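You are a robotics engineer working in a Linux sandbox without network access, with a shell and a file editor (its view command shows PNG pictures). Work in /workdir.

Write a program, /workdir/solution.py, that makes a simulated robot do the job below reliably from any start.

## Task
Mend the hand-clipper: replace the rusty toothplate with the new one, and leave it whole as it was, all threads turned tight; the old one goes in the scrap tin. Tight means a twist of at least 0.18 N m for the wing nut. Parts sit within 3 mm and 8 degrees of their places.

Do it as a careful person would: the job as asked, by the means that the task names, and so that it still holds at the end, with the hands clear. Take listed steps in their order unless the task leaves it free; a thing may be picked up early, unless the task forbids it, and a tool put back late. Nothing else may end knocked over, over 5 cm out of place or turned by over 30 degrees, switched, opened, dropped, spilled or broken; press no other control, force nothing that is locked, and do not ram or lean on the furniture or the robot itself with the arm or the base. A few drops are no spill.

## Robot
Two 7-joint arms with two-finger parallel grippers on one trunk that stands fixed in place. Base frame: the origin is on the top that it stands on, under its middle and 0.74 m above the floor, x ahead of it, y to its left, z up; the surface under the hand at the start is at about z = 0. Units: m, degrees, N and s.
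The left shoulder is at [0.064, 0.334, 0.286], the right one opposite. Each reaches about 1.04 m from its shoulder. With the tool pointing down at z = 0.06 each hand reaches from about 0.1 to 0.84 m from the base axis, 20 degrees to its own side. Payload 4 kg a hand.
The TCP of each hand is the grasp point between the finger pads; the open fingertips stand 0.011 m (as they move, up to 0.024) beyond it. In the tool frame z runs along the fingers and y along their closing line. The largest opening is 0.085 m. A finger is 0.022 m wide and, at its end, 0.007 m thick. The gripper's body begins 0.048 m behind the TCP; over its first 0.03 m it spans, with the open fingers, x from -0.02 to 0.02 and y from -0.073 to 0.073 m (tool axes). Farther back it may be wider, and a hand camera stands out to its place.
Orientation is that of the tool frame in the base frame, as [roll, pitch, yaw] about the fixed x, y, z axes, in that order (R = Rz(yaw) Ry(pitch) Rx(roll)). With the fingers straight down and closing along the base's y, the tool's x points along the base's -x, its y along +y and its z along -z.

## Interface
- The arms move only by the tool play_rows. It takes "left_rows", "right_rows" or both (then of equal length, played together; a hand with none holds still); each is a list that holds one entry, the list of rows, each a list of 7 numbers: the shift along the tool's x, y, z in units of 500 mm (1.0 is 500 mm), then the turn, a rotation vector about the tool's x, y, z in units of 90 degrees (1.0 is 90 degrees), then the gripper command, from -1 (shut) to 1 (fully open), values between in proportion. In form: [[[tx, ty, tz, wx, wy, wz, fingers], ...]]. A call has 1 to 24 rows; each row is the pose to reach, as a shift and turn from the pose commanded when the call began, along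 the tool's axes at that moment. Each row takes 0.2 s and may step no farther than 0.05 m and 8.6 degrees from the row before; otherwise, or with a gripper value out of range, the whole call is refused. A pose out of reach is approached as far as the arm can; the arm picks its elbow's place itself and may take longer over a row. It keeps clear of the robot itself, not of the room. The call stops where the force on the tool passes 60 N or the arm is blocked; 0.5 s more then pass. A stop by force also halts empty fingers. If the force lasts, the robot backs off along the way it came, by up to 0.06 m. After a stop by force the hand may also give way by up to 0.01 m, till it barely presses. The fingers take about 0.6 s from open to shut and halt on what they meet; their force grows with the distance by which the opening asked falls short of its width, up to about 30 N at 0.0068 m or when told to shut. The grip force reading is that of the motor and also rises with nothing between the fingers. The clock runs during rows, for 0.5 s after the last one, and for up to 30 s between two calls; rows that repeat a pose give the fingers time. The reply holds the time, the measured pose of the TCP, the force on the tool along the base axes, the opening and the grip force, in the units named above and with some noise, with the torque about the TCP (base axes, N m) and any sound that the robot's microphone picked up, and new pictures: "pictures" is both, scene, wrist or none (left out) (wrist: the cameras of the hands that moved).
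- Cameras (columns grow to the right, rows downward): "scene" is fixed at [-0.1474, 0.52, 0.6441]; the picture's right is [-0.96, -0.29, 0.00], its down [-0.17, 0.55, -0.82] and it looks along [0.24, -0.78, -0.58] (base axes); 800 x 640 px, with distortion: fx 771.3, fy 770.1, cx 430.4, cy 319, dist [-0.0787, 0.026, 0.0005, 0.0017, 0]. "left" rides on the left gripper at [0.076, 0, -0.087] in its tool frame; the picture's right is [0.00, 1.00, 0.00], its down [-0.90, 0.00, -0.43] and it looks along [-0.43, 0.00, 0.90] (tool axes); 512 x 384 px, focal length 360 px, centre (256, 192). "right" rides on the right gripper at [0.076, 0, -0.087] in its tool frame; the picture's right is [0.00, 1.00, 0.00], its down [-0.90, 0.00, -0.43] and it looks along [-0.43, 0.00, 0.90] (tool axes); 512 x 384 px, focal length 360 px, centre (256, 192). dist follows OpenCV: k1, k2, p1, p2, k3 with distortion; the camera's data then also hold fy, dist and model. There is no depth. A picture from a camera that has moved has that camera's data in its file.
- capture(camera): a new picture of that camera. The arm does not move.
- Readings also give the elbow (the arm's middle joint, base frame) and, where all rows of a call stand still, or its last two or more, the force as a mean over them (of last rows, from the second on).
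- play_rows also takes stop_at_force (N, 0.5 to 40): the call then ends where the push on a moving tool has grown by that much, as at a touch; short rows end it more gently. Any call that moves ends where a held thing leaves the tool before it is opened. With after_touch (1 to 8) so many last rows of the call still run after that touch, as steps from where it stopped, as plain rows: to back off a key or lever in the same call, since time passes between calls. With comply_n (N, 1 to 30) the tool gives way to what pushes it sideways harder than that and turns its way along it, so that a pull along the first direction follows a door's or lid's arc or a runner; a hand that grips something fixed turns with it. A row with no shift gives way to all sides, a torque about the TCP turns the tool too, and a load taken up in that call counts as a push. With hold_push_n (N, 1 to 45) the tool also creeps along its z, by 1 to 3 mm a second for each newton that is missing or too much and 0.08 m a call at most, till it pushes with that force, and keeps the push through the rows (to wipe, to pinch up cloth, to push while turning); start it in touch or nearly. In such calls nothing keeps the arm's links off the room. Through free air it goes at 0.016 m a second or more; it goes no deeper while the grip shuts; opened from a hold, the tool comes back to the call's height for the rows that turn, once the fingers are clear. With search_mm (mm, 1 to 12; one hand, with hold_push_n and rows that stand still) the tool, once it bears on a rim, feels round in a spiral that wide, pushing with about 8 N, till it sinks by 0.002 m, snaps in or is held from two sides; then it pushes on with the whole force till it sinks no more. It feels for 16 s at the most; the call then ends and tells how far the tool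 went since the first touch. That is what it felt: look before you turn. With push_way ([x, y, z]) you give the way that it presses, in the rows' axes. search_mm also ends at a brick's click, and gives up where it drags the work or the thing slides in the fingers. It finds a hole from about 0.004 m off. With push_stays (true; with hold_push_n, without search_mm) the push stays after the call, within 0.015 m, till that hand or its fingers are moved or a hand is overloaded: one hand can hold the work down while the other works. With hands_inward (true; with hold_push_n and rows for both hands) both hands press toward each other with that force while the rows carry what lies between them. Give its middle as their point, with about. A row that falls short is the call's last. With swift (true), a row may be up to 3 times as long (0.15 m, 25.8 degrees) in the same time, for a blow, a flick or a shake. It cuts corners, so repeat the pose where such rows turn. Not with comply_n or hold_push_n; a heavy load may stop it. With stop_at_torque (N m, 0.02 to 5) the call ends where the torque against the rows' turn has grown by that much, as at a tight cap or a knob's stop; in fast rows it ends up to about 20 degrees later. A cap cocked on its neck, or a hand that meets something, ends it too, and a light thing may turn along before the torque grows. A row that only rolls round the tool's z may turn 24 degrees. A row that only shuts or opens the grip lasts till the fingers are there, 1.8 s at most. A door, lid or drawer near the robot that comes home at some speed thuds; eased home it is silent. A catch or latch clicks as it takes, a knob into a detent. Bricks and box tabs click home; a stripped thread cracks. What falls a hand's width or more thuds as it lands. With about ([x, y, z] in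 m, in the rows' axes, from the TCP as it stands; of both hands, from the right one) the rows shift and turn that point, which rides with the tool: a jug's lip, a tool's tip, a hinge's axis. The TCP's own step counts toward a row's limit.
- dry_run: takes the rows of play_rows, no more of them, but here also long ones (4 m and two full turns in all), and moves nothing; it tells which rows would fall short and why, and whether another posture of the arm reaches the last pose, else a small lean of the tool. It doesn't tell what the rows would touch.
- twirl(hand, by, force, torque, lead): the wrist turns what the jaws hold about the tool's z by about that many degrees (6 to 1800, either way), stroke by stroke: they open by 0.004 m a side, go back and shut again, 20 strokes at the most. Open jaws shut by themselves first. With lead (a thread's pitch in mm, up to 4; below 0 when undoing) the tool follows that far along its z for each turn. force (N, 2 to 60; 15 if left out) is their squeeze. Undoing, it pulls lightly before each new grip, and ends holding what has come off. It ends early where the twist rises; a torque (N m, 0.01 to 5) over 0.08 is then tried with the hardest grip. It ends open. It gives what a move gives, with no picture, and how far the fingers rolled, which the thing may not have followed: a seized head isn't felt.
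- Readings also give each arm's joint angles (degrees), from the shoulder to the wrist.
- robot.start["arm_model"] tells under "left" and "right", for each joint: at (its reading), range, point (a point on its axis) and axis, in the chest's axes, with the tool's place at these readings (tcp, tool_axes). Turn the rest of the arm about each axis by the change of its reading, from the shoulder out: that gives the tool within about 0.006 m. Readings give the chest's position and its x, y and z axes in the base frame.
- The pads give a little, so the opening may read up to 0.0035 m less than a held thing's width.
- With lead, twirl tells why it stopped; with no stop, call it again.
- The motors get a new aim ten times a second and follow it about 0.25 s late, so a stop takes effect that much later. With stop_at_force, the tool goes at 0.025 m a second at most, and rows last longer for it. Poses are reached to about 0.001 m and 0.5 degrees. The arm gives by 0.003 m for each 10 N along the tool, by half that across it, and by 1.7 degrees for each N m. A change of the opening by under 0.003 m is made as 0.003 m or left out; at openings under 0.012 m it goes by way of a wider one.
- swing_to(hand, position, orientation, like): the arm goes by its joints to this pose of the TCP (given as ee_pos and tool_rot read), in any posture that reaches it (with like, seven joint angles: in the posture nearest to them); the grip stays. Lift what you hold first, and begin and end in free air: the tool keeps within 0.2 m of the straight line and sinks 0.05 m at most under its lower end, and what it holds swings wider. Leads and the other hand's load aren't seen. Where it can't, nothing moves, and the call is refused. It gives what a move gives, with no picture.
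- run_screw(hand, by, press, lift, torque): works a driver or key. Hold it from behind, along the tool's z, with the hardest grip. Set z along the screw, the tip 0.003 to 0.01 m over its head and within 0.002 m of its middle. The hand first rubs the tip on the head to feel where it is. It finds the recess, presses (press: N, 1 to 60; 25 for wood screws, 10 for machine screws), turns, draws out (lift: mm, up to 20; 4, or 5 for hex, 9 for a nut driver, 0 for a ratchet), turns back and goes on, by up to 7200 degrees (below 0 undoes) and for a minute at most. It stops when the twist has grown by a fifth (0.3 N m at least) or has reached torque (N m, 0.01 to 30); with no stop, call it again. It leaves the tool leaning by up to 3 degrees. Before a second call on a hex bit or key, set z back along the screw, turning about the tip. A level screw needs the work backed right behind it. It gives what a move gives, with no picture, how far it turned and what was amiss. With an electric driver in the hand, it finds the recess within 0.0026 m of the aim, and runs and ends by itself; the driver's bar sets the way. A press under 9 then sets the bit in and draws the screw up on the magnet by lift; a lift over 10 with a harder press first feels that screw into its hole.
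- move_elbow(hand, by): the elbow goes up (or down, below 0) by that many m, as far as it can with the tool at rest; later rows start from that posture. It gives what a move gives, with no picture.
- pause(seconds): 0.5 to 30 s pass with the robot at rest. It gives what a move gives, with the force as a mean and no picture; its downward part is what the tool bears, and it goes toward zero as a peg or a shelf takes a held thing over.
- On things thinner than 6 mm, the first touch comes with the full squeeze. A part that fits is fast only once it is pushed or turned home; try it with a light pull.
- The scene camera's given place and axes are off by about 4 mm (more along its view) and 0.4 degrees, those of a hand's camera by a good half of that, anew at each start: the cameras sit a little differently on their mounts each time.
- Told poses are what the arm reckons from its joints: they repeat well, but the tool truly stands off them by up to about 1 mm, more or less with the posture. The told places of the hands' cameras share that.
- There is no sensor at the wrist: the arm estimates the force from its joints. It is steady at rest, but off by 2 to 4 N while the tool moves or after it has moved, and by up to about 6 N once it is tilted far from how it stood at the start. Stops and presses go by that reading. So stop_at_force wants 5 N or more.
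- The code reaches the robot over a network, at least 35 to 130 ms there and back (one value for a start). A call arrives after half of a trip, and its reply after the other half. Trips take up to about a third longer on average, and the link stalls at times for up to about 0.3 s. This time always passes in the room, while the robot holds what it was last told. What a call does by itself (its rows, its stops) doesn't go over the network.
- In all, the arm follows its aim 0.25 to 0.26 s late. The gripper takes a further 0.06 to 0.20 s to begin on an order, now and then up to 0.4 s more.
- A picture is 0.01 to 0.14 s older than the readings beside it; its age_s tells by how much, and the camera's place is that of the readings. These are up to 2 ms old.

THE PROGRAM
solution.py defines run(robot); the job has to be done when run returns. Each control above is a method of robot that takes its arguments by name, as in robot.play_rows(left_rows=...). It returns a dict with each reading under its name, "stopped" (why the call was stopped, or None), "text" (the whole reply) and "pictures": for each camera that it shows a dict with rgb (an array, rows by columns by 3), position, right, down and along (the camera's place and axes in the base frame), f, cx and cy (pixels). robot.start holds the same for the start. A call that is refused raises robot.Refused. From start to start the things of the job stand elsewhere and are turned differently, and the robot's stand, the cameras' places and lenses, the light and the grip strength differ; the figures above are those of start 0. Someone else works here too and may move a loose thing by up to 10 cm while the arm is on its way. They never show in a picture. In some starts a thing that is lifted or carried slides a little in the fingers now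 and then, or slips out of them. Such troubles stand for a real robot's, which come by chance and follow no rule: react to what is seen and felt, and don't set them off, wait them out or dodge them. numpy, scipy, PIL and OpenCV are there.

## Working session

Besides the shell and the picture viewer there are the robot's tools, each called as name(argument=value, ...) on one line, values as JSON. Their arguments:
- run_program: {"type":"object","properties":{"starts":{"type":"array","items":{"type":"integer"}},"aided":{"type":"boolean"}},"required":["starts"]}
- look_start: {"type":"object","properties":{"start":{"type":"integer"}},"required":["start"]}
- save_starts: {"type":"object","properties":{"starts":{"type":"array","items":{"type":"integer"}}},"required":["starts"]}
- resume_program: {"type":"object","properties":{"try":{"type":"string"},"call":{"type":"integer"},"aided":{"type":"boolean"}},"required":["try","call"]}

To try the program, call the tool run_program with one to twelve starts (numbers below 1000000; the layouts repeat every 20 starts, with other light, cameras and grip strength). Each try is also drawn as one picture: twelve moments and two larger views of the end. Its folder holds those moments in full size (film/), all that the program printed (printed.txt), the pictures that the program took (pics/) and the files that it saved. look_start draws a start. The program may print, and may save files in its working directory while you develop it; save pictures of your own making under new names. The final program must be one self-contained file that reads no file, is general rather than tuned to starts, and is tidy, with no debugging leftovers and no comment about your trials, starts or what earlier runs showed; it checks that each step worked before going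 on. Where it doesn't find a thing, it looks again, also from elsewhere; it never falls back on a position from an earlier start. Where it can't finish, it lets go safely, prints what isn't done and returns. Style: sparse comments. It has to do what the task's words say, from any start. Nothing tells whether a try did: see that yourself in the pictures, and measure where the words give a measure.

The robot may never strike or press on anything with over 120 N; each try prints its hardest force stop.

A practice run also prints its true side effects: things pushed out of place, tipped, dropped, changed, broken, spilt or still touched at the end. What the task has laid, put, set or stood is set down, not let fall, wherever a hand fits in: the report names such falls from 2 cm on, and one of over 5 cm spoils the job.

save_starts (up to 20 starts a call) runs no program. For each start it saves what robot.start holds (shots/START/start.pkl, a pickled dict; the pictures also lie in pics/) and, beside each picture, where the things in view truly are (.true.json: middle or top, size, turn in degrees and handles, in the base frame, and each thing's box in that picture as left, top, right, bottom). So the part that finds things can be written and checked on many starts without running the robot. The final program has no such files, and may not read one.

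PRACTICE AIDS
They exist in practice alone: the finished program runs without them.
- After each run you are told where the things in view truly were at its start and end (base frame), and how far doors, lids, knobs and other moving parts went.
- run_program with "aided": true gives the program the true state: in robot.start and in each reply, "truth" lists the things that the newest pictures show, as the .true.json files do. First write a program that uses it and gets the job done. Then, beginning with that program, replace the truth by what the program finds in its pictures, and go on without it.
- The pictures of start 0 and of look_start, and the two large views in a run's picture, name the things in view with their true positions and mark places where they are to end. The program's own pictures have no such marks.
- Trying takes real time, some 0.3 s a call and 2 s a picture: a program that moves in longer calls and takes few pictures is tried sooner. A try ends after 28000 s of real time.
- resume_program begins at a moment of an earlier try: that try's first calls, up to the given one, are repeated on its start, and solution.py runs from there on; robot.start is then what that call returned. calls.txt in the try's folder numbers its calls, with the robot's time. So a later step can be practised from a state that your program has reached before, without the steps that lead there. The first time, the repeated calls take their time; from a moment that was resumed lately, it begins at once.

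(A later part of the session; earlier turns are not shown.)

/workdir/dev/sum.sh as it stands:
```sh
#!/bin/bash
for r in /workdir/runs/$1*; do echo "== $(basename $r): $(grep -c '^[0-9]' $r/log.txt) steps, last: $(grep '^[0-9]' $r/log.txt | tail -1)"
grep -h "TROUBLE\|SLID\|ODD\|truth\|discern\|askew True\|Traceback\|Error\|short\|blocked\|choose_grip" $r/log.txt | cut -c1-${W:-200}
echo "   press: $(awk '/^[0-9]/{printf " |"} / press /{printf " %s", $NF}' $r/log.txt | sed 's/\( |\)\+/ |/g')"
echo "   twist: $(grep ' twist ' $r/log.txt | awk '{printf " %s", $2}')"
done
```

```bash
cd /workdir; dev/sum.sh 032
```

```text
== 032_start38: 30 steps, last: 29 None | call 466 t 711 cpu 52
      regard #26 finger lever still 0.30 slid 0.62 d [-0.07 -0.05  4.34] [0.07 1.2  0.61] SLID true-est [-0.1  0.4 -1.1] tilt 2
      regard #30 thumb handle still 0.44 slid 0.61 d [-0.08  0.31  0.1 ] [-0.13 -0.8  -0.8 ] SLID true-est [0.7 2.  0.1] tilt 1
      regard #36 rusty toothplate still 0.18 slid 0.35 d [-0.24 -0.05  3.03] [ 0.16 -1.11 -0.04] SLID true-est [1.1 0.9 0.4] tilt 4
   t348 choose_grip #37 new toothplate (104.0 46.1 -35.0 y-50.9 t0.0) w85.2 (122.2 61.0 31.7 y-140.9 t168.0)   pinch 11.6 lean [-7.57  9.31  0.  ]
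   t350 choose_grip #38 new toothplate (104.0 45.8 -35.0 y-50.8 t0.0) w85.2 (122.3 60.7 31.7 y-140.8 t168.0)   pinch 11.6 lean [-7.59  9.3   0.  ]
   press:  | 0.01 -0.19 | 0.15 0.15 | 1.49 0.99 0.49 0.39 | 8.95 -0.25 -0.15 | -0.40 |
   twist:  -0.01 0.23 0.35 0.63
== 032_start42: 30 steps, last: 29 None | call 487 t 770 cpu 61
   t388 choose_grip #37 new toothplate (65.2 238.8 -35.0 y164.1 t0.0) w85.3 (57.6 212.2 32.1 y74.1 t158.0)   pinch 11.6 lean [21.16 -6.04  0.  ]
   t390 choose_grip #38 new toothplate (66.3 239.4 -35.0 y164.1 t0.0) w85.3 (58.7 212.8 32.1 y74.1 t158.0)   pinch 11.6 lean [21.15 -6.04  0.  ]
      askew True elbow off 245 roll off -65 [ 56.4  51.7 -62.8 145.   56.2  50.8 -64.1] (58.8 213.1 44.5 y73.6 t158.0)
   press:  | -0.24 -0.24 | 0.12 0.12 | -0.01 | -0.12 -0.12 | -0.64 |
   twist:  -0.10 0.31 0.53
== 032_start49: 30 steps, last: 29 None | call 455 t 683 cpu 49
   t338 choose_grip #36 new toothplate (93.0 -64.1 -35.0 y75.4 t0.0) w85.3 (87.9 -62.8 31.7 y-14.6 t148.0)   pinch 11.6 lean [ 8.05 30.97  0.  ]
   t340 choose_grip #37 new toothplate (93.5 -64.9 -35.0 y75.0 t0.0) w85.3 (88.4 -63.5 31.7 y-15.0 t148.0)   pinch 11.6 lean [ 8.31 30.9   0.  ]
   press:  | 0.42 0.42 | 0.16 0.06 | 0.11 | -0.08 -0.08 | -0.51 |
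   twist:  0.24 0.31 0.41 0.68 0.90
== 032_start52: 32 steps, last: 31 None | call 488 t 744 cpu 56
   TROUBLE Trouble('the thumb handle is not where it was') call 247 at (163.1 -29.8 71.7 y-169.9 t179.8) olution.py", line 942, in miss
      discern #46 thumb handle [132.69  54.95   8.  ] 96.88785457030218 score 0.55 cpu 2 [107.62  32.06   9.99] yaw -35 tilt 1 ([0.108, 0.033, 0.008], -35.0, 0, [0.0, 0.017])
   t419 choose_grip #46 thumb handle (159.2 75.5 -35.0 y-35.5 t0.0) w84.8 (124.2 48.8 27.7 y-142.8 t168.0)   pinch 9.3 lean [-7.26  9.56  0.  ]
   t422 choose_grip #47 thumb handle (158.8 75.2 -35.0 y-35.4 t0.0) w84.8 (123.8 48.4 27.7 y-142.7 t168.0)   pinch 9.3 lean [-7.27  9.55  0.  ]
   press:  | -0.12 -0.02 | 0.16 0.16 | 0.04 | -0.32 -0.02 | -0.62 |
   twist:  0.21 0.18 0.29 0.37 0.62 0.71
== 032_start53: 28 steps, last: 27 None | call 436 t 715 cpu 49
   press:  | 0.12 0.42 | -0.08 -0.08 | -0.08 | -0.22 -0.22 | -0.49 |
   twist:  0.08 0.49 0.66
== 032_start54: 38 steps, last: 37 None | call 562 t 916 cpu 194
      regard #14 wing nut still 0.09 slid 0.18 d [0.08 0.   1.41] [ 0.03  0.11 -0.  ] SLID true-est [0.7 0.8 0.3] tilt 0
   TROUBLE Slipped('it slipped out of the fingers') call 133 at (289.9 -164.8 94.3 y-90.3 t179.7) olution.py", line 556, in play
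   truth [('head cover', [0.29, -0.167, 0.051], 0.0, 0, [0.04, 0.062])]
      discern #26 head cover [577.49 -57.57   8.  ] 52.31825960572117 score 0.17 cpu 14 [572.62 -51.17  46.74] yaw 63 tilt 58 ([0.29, -0.167, 0.051], 0.0, 0, [0.04, 0.062])
      discern #29 head cover [ 290.29 -166.35   20.  ] 130 score 0.61 cpu 6 [ 289.84 -167.32   50.88] yaw -0 tilt 0 ([0.29, -0.167, 0.051], 0.0, 0, [0.04, 0.062])
   TROUBLE Slipped('it slipped out of the fingers') call 192 at (267.1 -263.3 121.7 y50.6 t179.8) olution.py", line 556, in play
   truth [('finger lever', [0.262, -0.253, 0.05], -46.0, 0, [0.045, 0.055]), ('coil spring', [0.277, -0.212, 0.054], -46.0, 1, [0.048, 0.06])]
      discern #40 finger lever [ 209.12 -335.05    8.  ] 100.16195977802212 score 0.53 cpu 112 [ 261.24 -253.65   50.82] yaw -46 tilt 3 ([0.262, -0.253, 0.05], -46.0, 0, [0.045, 0.055])
      discern #44 spring [ 290.1  -192.18    8.  ] 27.92478239662084 score 0.45 cpu 4 [ 277.45 -213.04   54.4 ] yaw -46 tilt 151 ([0.277, -0.212, 0.054], -46.0, 1, [0.048, 0.06])
   t431 choose_grip #44 spring (291.5 -199.6 3.5 y-47.9 t1.4) w85.1 (278.0 -212.9 80.5 y168.9 t178.6)   pinch 24 lean [-0.36  1.31  0.  ]
   t433 choose_grip #45 spring (290.4 -199.1 3.5 y-45.3 t1.4) w85.1 (277.6 -212.9 80.5 y171.5 t178.6)   pinch 24 lean [-0.42  1.29  0.  ]
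   t456 choose_grip #48 finger lever (297.3 -204.6 4.0 y-45.7 t3.4) w32.7 (271.6 -248.2 71.8 y52.4 t176.6)   pinch 9.3 lean [-1.85 -2.85  0.  ]
   t458 choose_grip #49 finger lever (296.9 -204.4 4.0 y-45.5 t3.4) w85.1 (271.4 -248.2 71.8 y52.6 t176.6)   pinch 9.3 lean [-1.84 -2.85  0.  ]
   press:  | -0.11 0.19 | 0.33 0.33 | -0.14 | -0.54 | -0.24 -0.24 | -0.28 |
   twist:  -0.07 0.41 0.60
== 032_start55: 28 steps, last: 27 None | call 467 t 729 cpu 56
   press:  | -0.06 -0.26 | -0.22 -0.22 | -0.46 | -0.59 -0.59 | -0.75 |
   twist:  0.28 0.61 0.82 0.76 0.99
== 032_start57: 31 steps, last: 30 tighten the wing nut | call 545 t 831 cpu 51
      play {} short at [ 240.1 -166.1  102.7] goal [ 240.34 -165.16  102.52] F [ 0.9 -0.5 -0.4] tq [ 0.25  0.17 -0.1 ] q7 -175.6 []
   TROUBLE Trouble('the fingers do not get round the wing nut') call 427 at (240.1 -166.1 102.7 y145.7 t179.6) tion.py", line 1312, in regrip
      play {'stop_at_force': 20} short at [ 240.3 -165.1  112.1] goal [ 240.1 -166.1  135. ] F [-0.7 -1.3  1.8] tq [ 0.4  -0.02 -0.19] q7 -175.9 []
      askew True elbow off 210 roll off 40 [ 104.3   55.7   67.1   87.   -52.4   73.  -175.9] (240.5 -164.9 111.8 y145.6 t179.6)
      play {} short at [ 240.5 -165.   111.9] goal [ 240.3 -165.1  200. ] F [-0.7 -1.2  1.7] tq [ 0.41 -0.02 -0.22] q7 -175.9 []
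      play {} short at [ 239.9 -165.8  102.7] goal [ 240.33 -165.14  102.44] F [ 1.4 -0.6  0.8] tq [0.28 0.27 0.12] q7 -174.0 []
   TROUBLE Trouble('the fingers do not get round the wing nut') call 454 at (239.9 -165.8 102.7 y144.2 t179.7) tion.py", line 1312, in regrip
      askew True elbow off 206 roll off 39 [ 104.5   54.    68.3   85.4  -50.6   75.4 -175.6] (240.4 -165.4 134.8 y144.1 t179.6)
      play {} short at [ 240.3 -165.8  142.6] goal [ 239.9 -165.8  200. ] F [ 0.7 -0.8  0.7] tq [ 0.16  0.2  -0.13] q7 -175.5 []
      play {} short at [ 239.6 -164.7  102.5] goal [ 240.32 -165.1   102.09] F [ 1.3 -1.1  0.9] tq [0.44 0.22 0.09] q7 -175.4 []
   TROUBLE Trouble('the fingers do not get round the wing nut') call 485 at (239.6 -164.7 102.5 y55.4 t179.7) tion.py", line 1312, in regrip
      play {'stop_at_force': 20} short at [ 239.8 -164.8  105.2] goal [ 239.6 -164.7  135. ] F [ 1.6 -2.   0.3] tq [ 0.58  0.24 -0.07] q7 -175.5 []
      askew True elbow off 209 roll off 40 [ 104.1   55.7   66.    87.8  -52.4   71.5 -175.5] (239.7 -164.6 105.0 y55.4 t179.7)
      play {} short at [ 239.7 -164.7  105.1] goal [ 239.8 -164.8  200. ] F [ 1.8 -2.1  0.3] tq [ 0.61  0.25 -0.03] q7 -175.5 []
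      play {} short at [ 240.7 -165.3  102.4] goal [ 240.33 -165.11  102.05] F [ 0.8 -1.1  0.4] tq [ 0.37  0.25 -0.09] q7 -172.1 []
   TROUBLE Trouble('the fingers do not get round the wing nut') call 514 at (240.7 -165.3 102.4 y142.8 t179.9) tion.py", line 1312, in regrip
      askew True elbow off 199 roll off 38 [ 103.8   52.8   66.2   85.6  -49.2   74.1 -175. ] (240.7 -165.0 135.4 y142.8 t179.9)
      play {} short at [ 240.9 -164.1  361.9] goal [ 240.7 -165.3  400. ] F [ 1.3 -0.8 -0.1] tq [0.2  0.34 0.02] q7 -175.8 []
      askew True elbow off 222 roll off 37 [ 101.2   53.6  102.2   57.3  -62.5  117.5 -175.8] (240.9 -164.1 361.4 y52.8 t179.9)
      play {} short at [ 240.2 -165.4  102.8] goal [ 240.33 -165.17  101.98] F [ 0.1 -0.2  1.8] tq [0.19 0.2  0.02] q7 -175.5 []
   TROUBLE Trouble('the fingers do not get round the wing nut') call 543 at (240.2 -165.4 102.8 y-123.7 t179.9) tion.py", line 1312, in regrip
      play {'stop_at_force': 20} short at [ 240.2 -165.   104.4] goal [ 240.2 -165.4  135. ] F [ 0.1 -0.4  1.3] tq [ 0.21  0.26 -0.03] q7 -175.5 []
      askew True elbow off 213 roll off 41 [ 104.2   56.3   66.9   87.8  -53.5   72.2 -175.5] (240.3 -165.0 104.3 y-123.8 t179.9)
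      play {} short at [ 240.2 -165.   104.3] goal [ 240.2 -165.   200. ] F [ 0.1 -0.4  1.4] tq [ 0.19  0.26 -0.03] q7 -175.5 []
      play {} short at [ 240.1 -164.9  101.3] goal [ 240.32 -165.09  101.86] F [ 1.  -1.3  1.1] tq [0.2  0.25 0.1 ] q7 -175.3 []
   TROUBLE Trouble('the fingers do not get round the wing nut') call 571 at (240.1 -164.9 101.3 y77.9 t179.6) tion.py", line 1312, in regrip
      play {'stop_at_force': 20} short at [ 240.3 -165.5  108.6] goal [ 240.1 -164.9  135. ] F [ 0.  -1.6  1.5] tq [ 0.34  0.07 -0.07] q7 -175.7 []
   press:  | 0.27 0.17 | 0.46 0.36 | 0.52 | -4.48 -4.48 | -0.14 |
   twist:  -0.13 0.16 0.00 -0.03 0.16 0.19
```

```bash
cd /workdir && wc -l src/*.py && cat dev/lg.sh && dev/lg.sh 032_start57 | head -150
```

```text
  162 src/a_geometry.py
  253 src/b_vision.py
   40 src/c_models.py
  166 src/d_arm.py
  111 src/e_bench.py
   78 src/f1_parts.py
  112 src/f2_move.py
  210 src/f3_find.py
  141 src/f4_hand.py
  292 src/g_job.py
 1565 total
#!/bin/bash
# lg.sh run [from step] [to step]
awk -v a=${2:-0} -v b=${3:-999} '/^[0-9]/{s=$1} s>=a && s<=b' /workdir/runs/$1/log.txt | grep -v "comes_off.*False" | cut -c1-${W:-180}
0 find the things | call 0 t 0 cpu 1
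   t32 find_tin #7  w85.2 True  
   t71 find_tin #11  w85.2 True  
   t71 search #11 new toothplate (135.0 -206.0 -35.0 y156.8 t0.0) w85.2 True  
   block (240.4 -165.1 0.0 y0.0 t0.0) mount [2.05 0.54 0.02] [-0.27  0.21 -0.03]
1 unscrew the wing nut | call 38 t 71 cpu 29
   t90 spot #12 wing nut (240.4 -165.1 0.1 y0.7 t0.0) w85.2 True  score 0.45
   t214 comes_off #12  w13.2 True dz 0.11 aim 107.5 
2 lay the wing nut aside | call 90 t 215 cpu 30
   t216 parking #13 wing nut (240.6 -165.7 19.9 y104.9 t0.3) w13.2 (236.0 -56.0 -70.0 y105.0 t0.0)  
      regard #14 wing nut still 0.20 slid 0.26 d [-0.05 -0.02  1.01] [-0.01  0.57 -0.  ]  true-est [ 0.4 -0.8  0. ] tilt 0
      play {'stop_at_force': 5} touch at [235.7 -56.8  27.7] goal [236.   -56.    20.13] F [ 0.7 -1.6  2.1] tq [ 0.48  0.16 -0.01] q7 22.5 []
   t225 set_down #14 wing nut (236.0 -56.0 -70.0 y105.0 t0.0) w45.3 None  
   t226 spot #15 wing nut (236.2 -57.2 -70.0 y-95.3 t0.0) w45.3 True  score 0.61
3 take off the washer | call 99 t 226 cpu 31
   t228 spot #16 washer (239.8 -165.1 0.0 y-1.1 t0.0) w85.2 True  score 0.67
   t239 pick #17 washer (239.9 -165.0 20.5 y0.4 t0.1) w20.1 None  score 0.61
4 lay the washer aside | call 111 t 239 cpu 31
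   t240 parking #17 washer (239.9 -164.9 20.0 y0.4 t0.1) w20.1 (140.0 -152.0 -62.0 y0.8 t0.0)  
      regard #18 washer still 0.70 slid 0.71 d [-0.38  0.03  0.56] [ 0.06  0.24 -0.  ]  true-est [0.5 0.1 0.3] tilt 0
      play {'stop_at_force': 5} touch at [ 139.9 -151.9   26.4] goal [ 139.72 -151.97   18.98] F [ 0.3 -1.2  2. ] tq [ 0.28  0.31 -0.06] q7 18.2 []
   t248 set_down #18 washer (140.0 -152.0 -62.0 y0.8 t0.0) w33.6 None  
   t248 spot #19 washer (140.4 -151.4 -62.0 y22.3 t0.0) w33.6 True  score 0.76
5 take off the head cover | call 121 t 248 cpu 31
   t252 spot #20 head cover (240.2 -164.9 -0.0 y-0.0 t0.0) w85.2 True  score 0.74
   t259 pick #21 head cover (240.3 -165.0 24.2 y-0.0 t0.1) w43.2 None  score 0.68
6 lay the head cover aside | call 130 t 259 cpu 31
   t260 parking #21 head cover (240.2 -165.0 24.1 y-0.0 t0.1) w43.2 (176.0 -42.5 -40.0 y0.4 t0.0)  
      regard #22 head cover still 0.67 slid 0.67 d [-0.14 -0.01  0.22] [-0.1  -0.07 -0.06]  true-est [-0.   0.5  0.2] tilt 0
      play {'stop_at_force': 5} touch at [176.5 -43.1  32.8] goal [175.68 -42.78  25.65] F [0.8 1.2 0.7] tq [-0.09  0.3   0.11] q7 24.6 []
   t268 set_down #22 head cover (176.0 -42.5 -40.0 y0.4 t0.0) w57.3 None  
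   t269 spot #23 head cover (176.6 -42.7 -40.0 y-0.1 t0.0) w57.3 True  score 0.70
7 take off the finger lever | call 140 t 269 cpu 32
   t278 spot #24 finger lever (240.0 -165.3 0.0 y0.6 t0.0) w60.0 True  score 0.64
   t288 pick #25 finger lever (239.2 -165.5 40.6 y0.7 t0.1) w9.6 None  score 0.55
8 lay the finger lever aside | call 153 t 288 cpu 33
   t290 parking #25 finger lever (239.2 -165.5 40.4 y0.7 t0.1) w9.6 (325.7 62.2 -41.5 y-28.9 t0.0)  
      regard #26 finger lever still 0.69 slid 0.73 d [-0.01  0.01  0.64] [-0.08  0.69  0.2 ]  true-est [0.5 0.7 0. ] tilt 0
      play {'stop_at_force': 5} touch at [318.6  10.4  26.4] goal [317.82  11.47  19.2 ] F [ 0.9 -1.3  1.4] tq [0.4  0.35 0.09] q7 -119.7 []
   t299 set_down #26 finger lever (325.7 62.2 -41.5 y-28.9 t0.0) w20.1 None  
   t300 spot #27 finger lever (327.4 61.0 -41.5 y-29.4 t0.0) w20.1 True  score 0.67
9 take off the thumb handle | call 163 t 300 cpu 34
   t306 spot #28 thumb handle (240.0 -165.0 -0.0 y-0.3 t0.0) w84.9 True  score 0.62
   t316 pick #29 thumb handle (238.9 -164.3 47.1 y-0.3 t0.1) w9.6 None  score 0.47
10 lay the thumb handle aside | call 174 t 316 cpu 34
   t317 parking #29 thumb handle (238.9 -164.5 48.0 y-0.3 t0.1) w9.6 (421.5 105.3 -35.0 y-0.1 t0.0)  
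      regard #30 thumb handle still 0.71 slid 0.71 d [-0.18  0.02  0.19] [-0.12 -0.25 -0.02]  true-est [-0.8  0.5  0.5] tilt 0
      play {'stop_at_force': 5} touch at [407.4  57.2  26.2] goal [407.44  57.72  18.79] F [ 0.4 -1.6  0.8] tq [ 0.26  0.22 -0.03] q7 -102.5 []
   t328 set_down #30 thumb handle (421.5 105.3 -35.0 y-0.1 t0.0) w20.1 None  
   t329 spot #31 thumb handle (421.7 103.8 -35.0 y-0.3 t0.0) w20.1 True  score 0.70
11 take off the rusty toothplate | call 185 t 329 cpu 36
   t335 spot #32 rusty toothplate (239.9 -165.0 -0.0 y-0.2 t0.0) w84.9 True  score 0.55
   t345 pick #33 rusty toothplate (240.2 -164.0 9.8 y-0.0 t0.0) w12.0 None  score 0.38
12 put the rusty toothplate in the tin | call 200 t 345 cpu 36
   t349 find_tin #34  w12.0 True  
      regard #35 rusty toothplate still 0.54 slid 0.54 d [ 0.    0.02 -0.12] [-0.01 -0.41 -0.03]  true-est [0.3 0.3 0.4] tilt 0
      play {'stop_at_force': 5} touch at [220.3  99.5  34.8] goal [220.9   99.22  27.37] F [ 1.6 -0.6  1.6] tq [0.24 0.28 0.01] q7 -127.7 []
   t357 set_down #35 rusty toothplate (220.5 81.2 -31.0 y-0.3 t0.1) w24.0 None  
   t360 find_tin #36  w85.2 True  
   t360 check_tin #36  w85.2 None  
13 pick up the new toothplate | call 212 t 360 cpu 41
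   t366 spot #37 new toothplate (134.9 -206.1 -35.0 y156.7 t0.0) w85.2 True  score 0.67
   t378 pick #38 new toothplate (134.5 -205.8 -22.6 y157.2 t0.2) w12.0 None  score 0.46
14 put on the new toothplate | call 225 t 378 cpu 41
      block 0.77 [-0.27  0.15] 0.01
      regard #39 new toothplate still 0.62 slid 0.62 d [ 0.14 -0.04 -0.28] [0.   0.13 0.09]  true-est [-0.  -0.3  0.1] tilt 1
      block 0.74 [ 0.14 -0.02] 0.01
      regard #40 new toothplate still 0.63 slid 0.60 d [ 0.23 -0.01 -0.61] [-0.06  0.83  0.07]  true-est [-0.1 -0.6  0.7] tilt 1
      play {'stop_at_force': 5} None at [ 240.5 -145.4   64.8] goal [ 240.02 -145.63   64.53] F [ 0.5 -0.1  2.1] tq [0.41 0.24 0.01] q7 -1.7 []
      play {'stop_at_force': 5} None at [ 240.5 -145.4   64.8] goal [ 240.02 -145.63   62.53] F [0.1 0.7 5.2] tq [0.44 0.23 0.02] q7 -1.7 []
   t394 press #40  w12.0 0.27  
      play {'stop_at_force': 5} None at [ 240.1 -144.6   64.7] goal [ 240.02 -144.63   62.53] F [-0.3 -0.8  5.1] tq [ 0.44  0.16 -0.05] q7 -1.8 []
   t396 press #40  w12.0 0.17  
   t400 spot #41 new toothplate (240.3 -163.9 -0.0 y-0.4 t0.0) w85.2 True  score 0.66
15 pick up the thumb handle | call 245 t 400 cpu 41
   t411 spot #42 thumb handle (422.0 103.8 -35.0 y-0.3 t0.0) w85.2 True  score 0.68
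   t420 pick #43 thumb handle (421.3 103.9 -22.2 y-0.3 t0.1) w9.6 None  score 0.63
16 put on the thumb handle | call 257 t 420 cpu 42
      block 0.82 [-0.15 -0.51] -0.04
      regard #44 thumb handle still 0.53 slid 0.52 d [-0.06  0.    0.29] [ 0.05 -0.03  0.02]  true-est [-0.3  1.8  0.3] tilt 0
      block 0.81 [-0.1   0.14] 0.03
      regard #45 thumb handle still 0.54 slid 0.54 d [ 0.03  0.05 -0.01] [ 0.06 -0.19 -0.07]  true-est [0.  1.7 0.3] tilt 0
      play {'stop_at_force': 5} None at [ 226.4 -212.4   97.1] goal [ 226.1  -212.23   96.74] F [ 0.4 -0.1  0.4] tq [0.22 0.19 0.1 ] q7 -134.6 []
      play {'stop_at_force': 8} None at [ 226.1 -212.5   64. ] goal [ 226.1  -212.23   63.74] F [1.2 0.6 0.6] tq [0.17 0.27 0.12] q7 -133.9 []
      play {'stop_at_force': 5} touch at [ 226.2 -212.6   61.2] goal [ 226.1  -212.23   58.74] F [0.2 1.7 1.2] tq [0.01 0.09 0.17] q7 -133.8 []
   t438 press #45  w9.6 0.46  
      play {'stop_at_force': 5} None at [ 226.2 -212.8   61.1] goal [ 226.1  -212.93   58.74] F [-1.6  4.5  6.3] tq [0.13 0.13 0.24] q7 -133.7 []
   t440 press #45  w9.6 0.36  
   t444 spot #46 thumb handle (240.5 -165.7 -0.0 y0.1 t0.0) w85.2 True  score 0.62
17 pick up the finger lever | call 278 t 444 cpu 43
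   t448 spot #47 finger lever (327.3 60.7 -41.5 y-29.4 t0.0) w85.2 True  score 0.68
   t458 pick #48 finger lever (327.2 61.1 -29.2 y-29.3 t0.1) w9.6 None  score 0.54
18 put on the finger lever | call 290 t 458 cpu 44
      block 0.82 [-0.12 -0.05] 0.01
      regard #49 finger lever still 0.67 slid 0.67 d [-0.03 -0.03  0.12] [-0.11  0.12 -0.08]  true-est [-0.3  1.7 -0.1] tilt 0
      block 0.81 [ 0.2  -0.11] 0.03
      regard #50 finger lever still 0.67 slid 0.68 d [-0.04 -0.03  0.15] [-0.11  0.08 -0.1 ]  true-est [-0.1  1.2 -0.2] tilt 0
      play {'stop_at_force': 5} None at [ 257.2 -212.9   96.6] goal [ 257.51 -213.19   96.68] F [ 0.7 -0.7  1. ] tq [0.29 0.19 0.13] q7 -160.8 []
      play {'stop_at_force': 8} None at [ 257.5 -213.2   70.3] goal [ 257.51 -213.19   70.18] F [ 1.1 -0.1 -0.5] tq [0.24 0.17 0.11] q7 -160.0 []
      play {'stop_at_force': 5} touch at [ 257.8 -213.5   67.7] goal [ 257.51 -213.19   65.18] F [ 0.9 -0.4  2.1] tq [0.25 0.18 0.11] q7 -159.9 []
   t474 press #50  w9.6 0.52  
   t478 spot #51 finger lever (240.3 -165.6 -0.0 y0.2 t0.0) w85.2 True  score 0.63
   t478 spot #51 spring (239.4 -165.6 -0.0 y-0.5 t0.0) w85.2 True  score 0.47
19 pick up the head cover | call 308 t 478 cpu 45
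   t483 spot #52 head cover (176.1 -43.1 -40.0 y-0.0 t0.0) w85.2 True  score 0.75
   t494 pick #53 head cover (175.9 -43.4 -26.9 y0.1 t0.1) w43.2 None  score 0.62
20 put on the head cover | call 322 t 494 cpu 45
      block 0.71 [0.09 0.47] -0.07
      regard #54 head cover still 0.79 slid 0.79 d [-0.07 -0.    0.08] [-0.01 -0.18 -0.01]  true-est [ 0.4 -0.1  0.3] tilt 0
      block 0.70 [ 0.01 -0.19] -0.02
      regard #55 head cover still 0.75 slid 0.76 d [-0.13  0.01  0.01] [-0.16 -0.26  0.01]  true-est [0.1 0.5 0.1] tilt 0
      play {'stop_at_force': 11} None at [ 240.1 -165.6   75.6] goal [ 240.49 -166.18   85.28] F [-0.6 -2.9  9.8] tq [ 0.    0.15 -0.07] q7 -148.5 []
      play {'stop_at_force': 8} None at [ 239.9 -165.6   67.6] goal [ 240.49 -166.18   74.98] F [ 0.  -2.6 14. ] tq [-0.09  0.3   0.04] q7 -148.0 []
      play {'stop_at_force': 5} touch at [ 239.8 -165.7   67.5] goal [ 240.49 -166.18   69.98] F [ 0.7 -1.   2.1] tq [ 0.31  0.24 -0.07] q7 -147.9 []
   t509 press #55  w42.9 -4.48  
      play {'stop_at_force': 5} None at [ 239.9 -165.7   67.5] goal [ 240.49 -165.68   69.98] F [ 0.6 -0.7  2.3] tq [ 0.31  0.23 -0.06] q7 -147.9 []
   t511 press #55  w42.9 -4.48  
   t514 spot #56 head cover (239.8 -164.4 -0.0 y0.5 t0.0) w85.2 True  score 0.72
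21 pick up the washer | call 343 t 514 cpu 46
   t518 spot #57 washer (140.0 -152.2 -62.0 y44.5 t0.0) w85.2 True  score 0.82
   t528 pick #58 washer (140.1 -152.3 -49.2 y46.0 t0.3) w18.3 None  score 0.73
22 put on the washer | call 356 t 528 cpu 46
      block 0.72 [-0.09  0.07] 0.04
      regard #59 washer still 0.78 slid 0.79 d [-0.37 -0.02  0.57] [-0.03 -0.37 -0.  ]  true-est [-0.3  0.1  0.6] tilt 0
      block 0.72 [-0.04 -0.09] -0.02
      regard #60 washer still 0.77 slid 0.78 d [-0.32 -0.02  0.49] [-0.05 -0.35 -0.  ]  true-est [0.5 0.7 0.6] tilt 0
      play {'stop_at_force': 11} None at [ 240.3 -165.2   95.9] goal [ 240.35 -165.65   96.74] F [ 0.7 -0.2  0.4] tq [0.16 0.01 0.12] q7 -146.1 []
      play {'stop_at_force': 8} None at [ 240.4 -165.3   89.5] goal [ 240.35 -165.65   90.74] F [0. 0. 1.] tq [ 0.29 -0.13  0.05] q7 -145.9 []
      play {'stop_at_force': 5} None at [ 240.3 -165.4   87.6] goal [ 240.35 -165.65   85.74] F [0.2 0.5 5.1] tq [ 0.37 -0.06  0.02] q7 -146.4 []
   t543 press #60  w18.3 -0.14  
   t547 spot #61 washer (240.3 -165.3 -0.0 y57.6 t0.0) w85.2 True  score 0.72
23 pick up the wing nut | call 374 t 547 cpu 46
   t550 spot #62 wing nut (236.0 -57.8 -70.0 y-95.4 t0.0) w85.2 True  score 0.66
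   t565 pick #63 wing nut (235.3 -57.2 -57.8 y-95.9 t0.2) w14.1 None  score 0.43
24 put on the wing nut | call 390 t 565 cpu 47
      block 0.82 [ 0.44 -0.04] 0.04
      regard #64 wing nut still 0.57 slid 0.57 d [-0.04  0.    0.17] [-0.06  0.12 -0.11]  true-est [-0.1  0.7 -0.1] tilt 0
      block 0.82 [-0.15  0.12] 0.00
      regard #65 wing nut still 0.56 slid 0.58 d [-0.01  0.02 -0.16] [-0.01  1.47 -0.  ]  true-est [-0.7  0.2 -0.2] tilt 0
      play {'stop_at_force': 5} touch at [ 239.9 -165.2  102.6] goal [ 239.86 -164.82   90.6 ] F [ 0.3 -0.8  1.8] tq [0.23 0.11 0.02] q7 -11.0 []
25 tighten the wing nut | call 409 t 590 cpu 47
      askew False elbow off 65 roll off -13 [ 57.6  40.8 -21.1  84.4  16.3  57.4 172.4] (240.2 -165.1 130.0 y-47.0 t179.6)
   t596 spot #66 wing nut (240.3 -165.2 5.4 y105.1 t0.0) w84.9 True  score 0.51
      twist -0.13 h -75 z 102.8 w 14.1
      play {} short at [ 240.1 -166.1  102.7] goal [ 240.34 -165.16  102.52] F [ 0.9 -0.5 -0.4] tq [ 0.25  0.17 -0.1 ] q7 -175.6 []
   TROUBLE Trouble('the fingers do not get round the wing nut') call 427 at (240.1 -166.1 102.7 y145.7 t179.6) tion.py", line 1312, in regrip
      play {'stop_at_force': 20} short at [ 240.3 -165.1  112.1] goal [ 240.1 -166.1  135. ] F [-0.7 -1.3  1.8] tq [ 0.4  -0.02 -0.19] q7 -175.9 []
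26 tighten the wing nut | call 429 t 626 cpu 48
      askew True elbow off 210 roll off 40 [ 104.3   55.7   67.1   87.   -52.4   73.  -175.9] (240.5 -164.9 111.8 y145.6 t179.6)
      play {} short at [ 240.5 -165.   111.9] goal [ 240.3 -165.1  200. ] F [-0.7 -1.2  1.7] tq [ 0.41 -0.02 -0.22] q7 -175.9 []
```

```bash
cd /workdir && cat src/g_job.py
```

```text
PITCH, TWIST = 1.0, 0.55
SHIFTS = ((0, 0), (0, -1.1), (-1.1, 0), (0, 1.1), (1.1, 0), (1.3, -1.3), (-1.3, -1.3), (-1.3, 1.3), (1.3, 1.3))


def rolled(T, by, lead, pace):
    shares = np.linspace(0, 1, int(np.ceil(abs(by) / pace)) + 1)[1:]
    return between(T, raised(T, lead * by / 360), by, shares)


class Job(Handler):
    tight = scrapped = inspected = False

    def window(self):
        """The lower end of the half turn of the wrist that is freest over the stud."""
        relief, body = self.bench.relief([], 12), hand_points(self.nut.usual.opening)
        grips = {yaw: self.block @ self.nut.usual.grip(yaw) for yaw in range(-90, 300, 15)}
        rolls = {yaw: posture(grips[90])[1] + 90 - yaw for yaw in grips}
        costs = {yaw: self.hardship(T, relief, body, 8) + max(abs(rolls[yaw]) - 120, 0) / 4 + 99 * (abs(rolls[yaw]) > 170) for yaw, T in grips.items()}
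        return yaw_of(self.block) + min(range(-90, 120, 15), key=lambda low: sum(costs[low + a] for a in range(0, 181, 15)) + abs(low) / 50)

    def roll(self, by, lead=0.0, pace=15, **options):
        return self.arm.play(rolled(self.arm.aim, by, lead, pace), **options)

    def comes_off(self):
        """A light pull on the nut."""
        arm, T = self.arm, self.arm.aim
        z = max(arm.tool[2, 3], T[2, 3])
        arm.move(raised(T, z + 4 - T[2, 3]), hold=1)
        free = arm.tool[2, 3] > z + 2.3
        if not free:
            arm.move(T)
        return free

    def regrip(self, by):
        back = [self.arm.aim] + rolled(self.arm.aim, by, 0, 22.5)
        if self.arm.play(back + back[-1:] * 2, [self.nut.usual.opening] * (len(back) + 1) + [0]):
            raise Trouble('the fingers do not get round the wing nut')
        self.shut(self.nut)

    def grasp_nut(self, low):
        """Takes the nut on the stud with the wrist in the half turn from low."""
        nut = self.nut
        nut.pinch = nut.usual
        self.reach_for(nut, lambda _: self.block @ nut.usual.grip(low + 90 - yaw_of(self.block)))
        grip = nut.usual.grip(next(yaw for yaw in nut.usual.yaws if (yaw_of(nut.place) + yaw - low + 10) % 360 < 180))
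        self.approach(nut, nut.place @ grip)
        self.shut(nut)
        return grip

    def unscrew(self):
        nut, arm, low = self.nut, self.arm, self.window()
        grip = self.grasp_nut(low)
        self.tight = False
        for _ in range(26):
            self.roll(90 - wrap(heading(arm.aim) - low - 90), PITCH)
            if arm.aim[2, 3] > grip[2, 3] + 3 and self.comes_off():
                nut.set(arm.tool @ inv(grip), arm)
                nut.held, nut.fitted, nut.faulty = imprint(NUT, nut.place, arm.picture(), ()), False, False
                return self.go(raised(arm.aim, 10))
            self.regrip(-180)
        raise Trouble('the wing nut does not come off')

    def start_nut(self):
        nut, arm, low = self.nut, self.arm, self.window()
        for _ in self.entries(nut, [low + 180 - heading(self.holding(nut, self.block))]):
            arm.move(raised(arm.aim, -1.5))
            self.roll(-180, PITCH, 12)
            if not self.comes_off():
                self.let_go(nut)
                nut.fitted = True
                return
            self.go(raised(arm.aim, 3))
            self.roll(180)
        raise Trouble('the wing nut does not catch the thread')

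    def tighten(self):
        """Half turns till the wrist feels the twist rise, then small steps, with the twist measured at rest."""
        nut, arm, low = self.nut, self.arm, self.window()
        lowest = self.grasp_nut(low)[2, 3] - 0.5
        slack, steps = arm.twist(), 0
        for _ in range(70):
            room = 90 + wrap(heading(arm.aim) - low - 90)
            if room < 12:
                self.regrip(180)
            elif not steps:
                steps = 12 * bool(self.roll(-room, PITCH * (arm.aim[2, 3] > lowest), stop_at_torque=0.45))
            else:
                self.roll(-12)
                steps, twist = steps - 1, arm.twist()
                slack = min(slack, twist - 0.1) if steps == 11 else slack
                if twist - slack > TWIST or arm.width > nut.usual.width + 2.5 and twist - slack > TWIST / 2:
                    self.tight = True
                    self.roll(1.5)
                    return self.let_go(nut)
        raise Trouble('the wing nut does not get tight')

    def look_at_tin(self):
        for distance in (260, 420):
            picture = self.view(self.tin[:3, 3], distance)
            if self.find_tin([picture]):
                return picture
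        self.find_tin(self.tour())
        raise Trouble('the tin is not where it was')

    def scrap(self):
        part = self.old
        for _ in range(3):
            before = self.tin
            self.hover(self.holding(part, self.in_tin(part)), 90)
            if not self.find_tin([self.arm.picture()]):
                self.look_at_tin()
            if norm(self.tin[:3, 3] - before[:3, 3]) < 10:
                break
        self.set_down(part, self.in_tin(part))
        self.go(raised(self.arm.aim, 30))
        self.check_tin()

    def check_tin(self):
        picture = self.look_at_tin()
        rust = self.bench.rusty(picture) & picture.cover(TIN.solids[:1], raised(self.tin, 4), 0)
        self.scrapped = rust.sum() * picture.scale(self.tin[:3, 3]) ** 2 > 220
        if not self.scrapped:
            self.miss(self.old, 'is not in the tin')
        self.old.set(centred(PLATE, self.old.place, picture.ground(np.median(np.argwhere(rust), 0)[::-1], 8)))

    def in_tin(self, part):
        relief, body = self.bench.relief(self.things(*self.cargo()), 6), hand_points(part.pinch.opening)
        options = []
        for swing in range(-180, 180, 20):
            for tilt in (0, -12, 12, -22, 22, -32, 32):
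                T = centred(part.shape, lying(part.shape, tool_pose((0, 0, 0), heading(self.arm.aim) + swing, tilt) @ part.offset, 4), self.tin[:3, 3])
                options.append((2 * self.hardship(self.holding(part, T), relief, body, -3) + min(tilt_of(T), 40) + abs(tilt) / 9 + abs(swing) / 30, T))
        return min(options, key=lambda o: o[0])[1]

    def sight(self, part):
        picture = self.arm.picture()
        others = self.things()[2:]
        self.block = fit(BLOCK, self.block, [picture], (1, 1, 0, 0, 0, 0.3), self.block, others, (3, 2, 1.5, 1, 0.8))[0]
        self.regard(part, picture)

    def entries(self, part, turns):
        """Lowers the hole of the held part onto the stud or the pins, each time a little elsewhere; gives its turn on the block."""
        arm = self.arm
        relief, body = self.bench.relief([], 12), hand_points(part.pinch.width)

        def tool(dz, yaw, shift=(0, 0)):
            return self.holding(part, self.block @ flat(*shift, part.entry + dz) @ part.turned(yaw))
        yaw = min(turns, key=lambda t: self.hardship(tool(-part.entry, t), relief, body, 8) + abs(wrap(heading(tool(0, t)) - heading(arm.aim))) / 40)
        self.travel(tool(14, yaw))
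        self.sight(part)
        for shift in SHIFTS:
            self.go(tool(3, yaw, shift), hold=1)
            self.sight(part)
            self.go(tool(3, yaw, shift))
            arm.settle(tool(3, yaw, shift), apply(part.offset, (0, 0, STUD_TOP - part.entry)), 0.25)
            arm.move(tool(-14 if part is self.nut else -min(part.entry, 7), yaw, shift), pace=1.5, stop_at_force=11 if part in (self.cover, self.washer) else 5)
            if part is self.nut or arm.tool[2, 3] < tool(-3.5, yaw)[2, 3]:
                yield yaw
            self.go(raised(arm.aim, 5))

    def press(self, T, shift):
        """Shifts the held part, and lowers it till it is borne. Returns how far over T the tool then stands."""
        arm, goal = self.arm, pose(self.block[:3, :3] @ (*shift, 0)) @ T
        if any(shift):
            arm.move(raised(goal, arm.tool[2, 3] - goal[2, 3]), hold=1)
        arm.move(raised(goal, -2), pace=1.5, stop_at_force=5)
        return arm.tool[2, 3] - T[2, 3]

    def put_on(self, part):
        arm = self.arm
        yaw = next(self.entries(part, part.turns), None)
        if yaw is None:
            raise Trouble(f'the {part.name} does not go on')
        seat = self.block @ part.turned(yaw)
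        T = raised(arm.aim, self.holding(part, seat)[2, 3] - arm.aim[2, 3])
        if arm.aim[2, 3] > T[2, 3] + 4:
            arm.move(raised(T, 3), pace=4, stop_at_force=8)
        for shift in SHIFTS[:5]:
            if (high := self.press(T, shift)) < 0.9:
                break
        if part.bias or any(shift):
            high = self.press(T, (0, part.bias))
        if high > (2 if part.slid or part.failures > 1 else 1.1):
            part.failures += 1
            if part.failures > 1 and part is not self.new:
                self.stack()[-1 if part.failures == 2 else 0].faulty = True
            raise Trouble(f'the {part.name} does not go home')
        self.let_go(part)
        part.set(seat)
        part.fitted = True
        arm.move(raised(arm.aim, 20), 85)
        picture = arm.picture()
        if not self.spot(part, picture):
            self.miss(part, 'is not seen in its place')
        part.faulty = not part.sits(self.block)
        if part is self.spring and not part.faulty:
            part.set(self.lever.place, self.lever)
        if part is self.lever and not part.faulty and not self.sprung([picture]):
            self.miss(self.spring, 'is not in its place')

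    def find(self, part):
        """A rusty plate that has fallen into the tin is set down anew once, and else left there."""
        self.recover(part)
        if part is self.nut:
            self.tight = False
        if part is self.old and (np.abs(apply(inv(self.tin), part.middle)) < (50, 38, 22)).all():
            part.failures += 1
            self.scrapped, part.astray = part.failures > 1, part.failures < 2

    def inspect(self):
        if self.old.failures < 2:
            self.check_tin()
        if not any(self.spot(self.nut, self.view(self.nut.middle, 215, yaw_of(self.block) + yaw)) for yaw in (90, 270)):
            self.miss(self.nut, 'is not seen in its place')
        self.nut.faulty = self.nut.place[2, 3] > 3
        self.inspected = not self.nut.faulty

    def order(self):
        return [p for p in (self.new, self.handle, self.lever, self.spring, self.cover, self.washer, self.nut) if p.carrier is not self.lever]

    def stack(self):
        return [p for p in [self.old] + self.order() if p.fitted]

    def next_step(self):
        """What is to be done now, as its name, a method and the method's arguments."""
        if not self.surveyed:
            return 'find the things', self.survey
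        order, stack = self.order(), self.stack()
        held = next((p for p in self.parts if p.carrier is self.arm), None)
        lost = min((p for p in self.parts if p.lost), key=lambda p: p.searches, default=None)
        stray = max((p for p in self.parts if p.astray and not p.lost), key=lambda p: p.middle[2], default=None)
        if lost and not (lost.searches and (held or stray)):
            return f'find the {lost.name}', self.find, lost
        sound = stack == order[:len(stack)] and not any(p.faulty for p in stack)
        wanted = stray or (None if not sound else self.old if not self.scrapped else order[len(stack)] if stack != order else None)
        if held is self.old:
            return 'put the rusty toothplate in the tin', self.scrap
        if held and held is wanted and self.straight:
            return (f'put on the {held.name}', self.start_nut) if held is self.nut else (f'put on the {held.name}', self.put_on, held)
        if held:
            return f'lay the {held.name} aside', self.park, held
        if wanted:
            return f'pick up the {wanted.name}', self.pick, wanted
        if not sound:
            return ('unscrew the wing nut', self.unscrew) if stack[-1] is self.nut else (f'take off the {stack[-1].name}', self.pick, stack[-1])
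        if not self.tight:
            return 'tighten the wing nut', self.tighten
        if not self.inspected:
            return 'look the work over', self.inspect
        return None

    def mend(self, trouble):
        """Gets the hand into free air again."""
        self.straight = False
        for part in self.parts:
            if part.astray or part.carrier is self.arm and isinstance(trouble, Slipped):
                part.set(part.place)
                part.lost, part.fitted = True, False
        if not self.cargo():
            self.arm.grip(max(self.arm.opening, min(self.arm.width + 12, 85)))
        self.arm.move(raised(self.arm.aim, np.clip(135 - self.arm.aim[2, 3], 0, 60)), pace=5, stop_at_force=20)

    def attempt(self, name, step, *arguments):
        try:
            self.limber()
            step(*arguments)
            return True
        except (Trouble, self.arm.robot.Refused) as trouble:
            print(f'{name}: {trouble}')
            self.mend(trouble)
            return False

    def work(self):
        failed = []
        for _ in range(150):
            step = self.next_step()
            if not step or failed.count(step[0]) >= 6 or len(failed) >= 25:
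                break
            if not self.attempt(*step):
                failed.append(step[0])
        for part in self.parts:
            if part.carrier is self.arm and not self.attempt(f'lay the {part.name} aside', self.park, part):
                self.arm.move(raised(self.arm.aim, -200), pace=4, stop_at_force=6)
                self.arm.grip(part.pinch.opening)
        self.arm.move(raised(self.arm.aim, max(200 - self.arm.aim[2, 3], 0)))
        print(f'Not done: {step[0]}, and what follows it.' if step else 'The clipper is mended.')


def run(robot):
    Job(robot).work()
```

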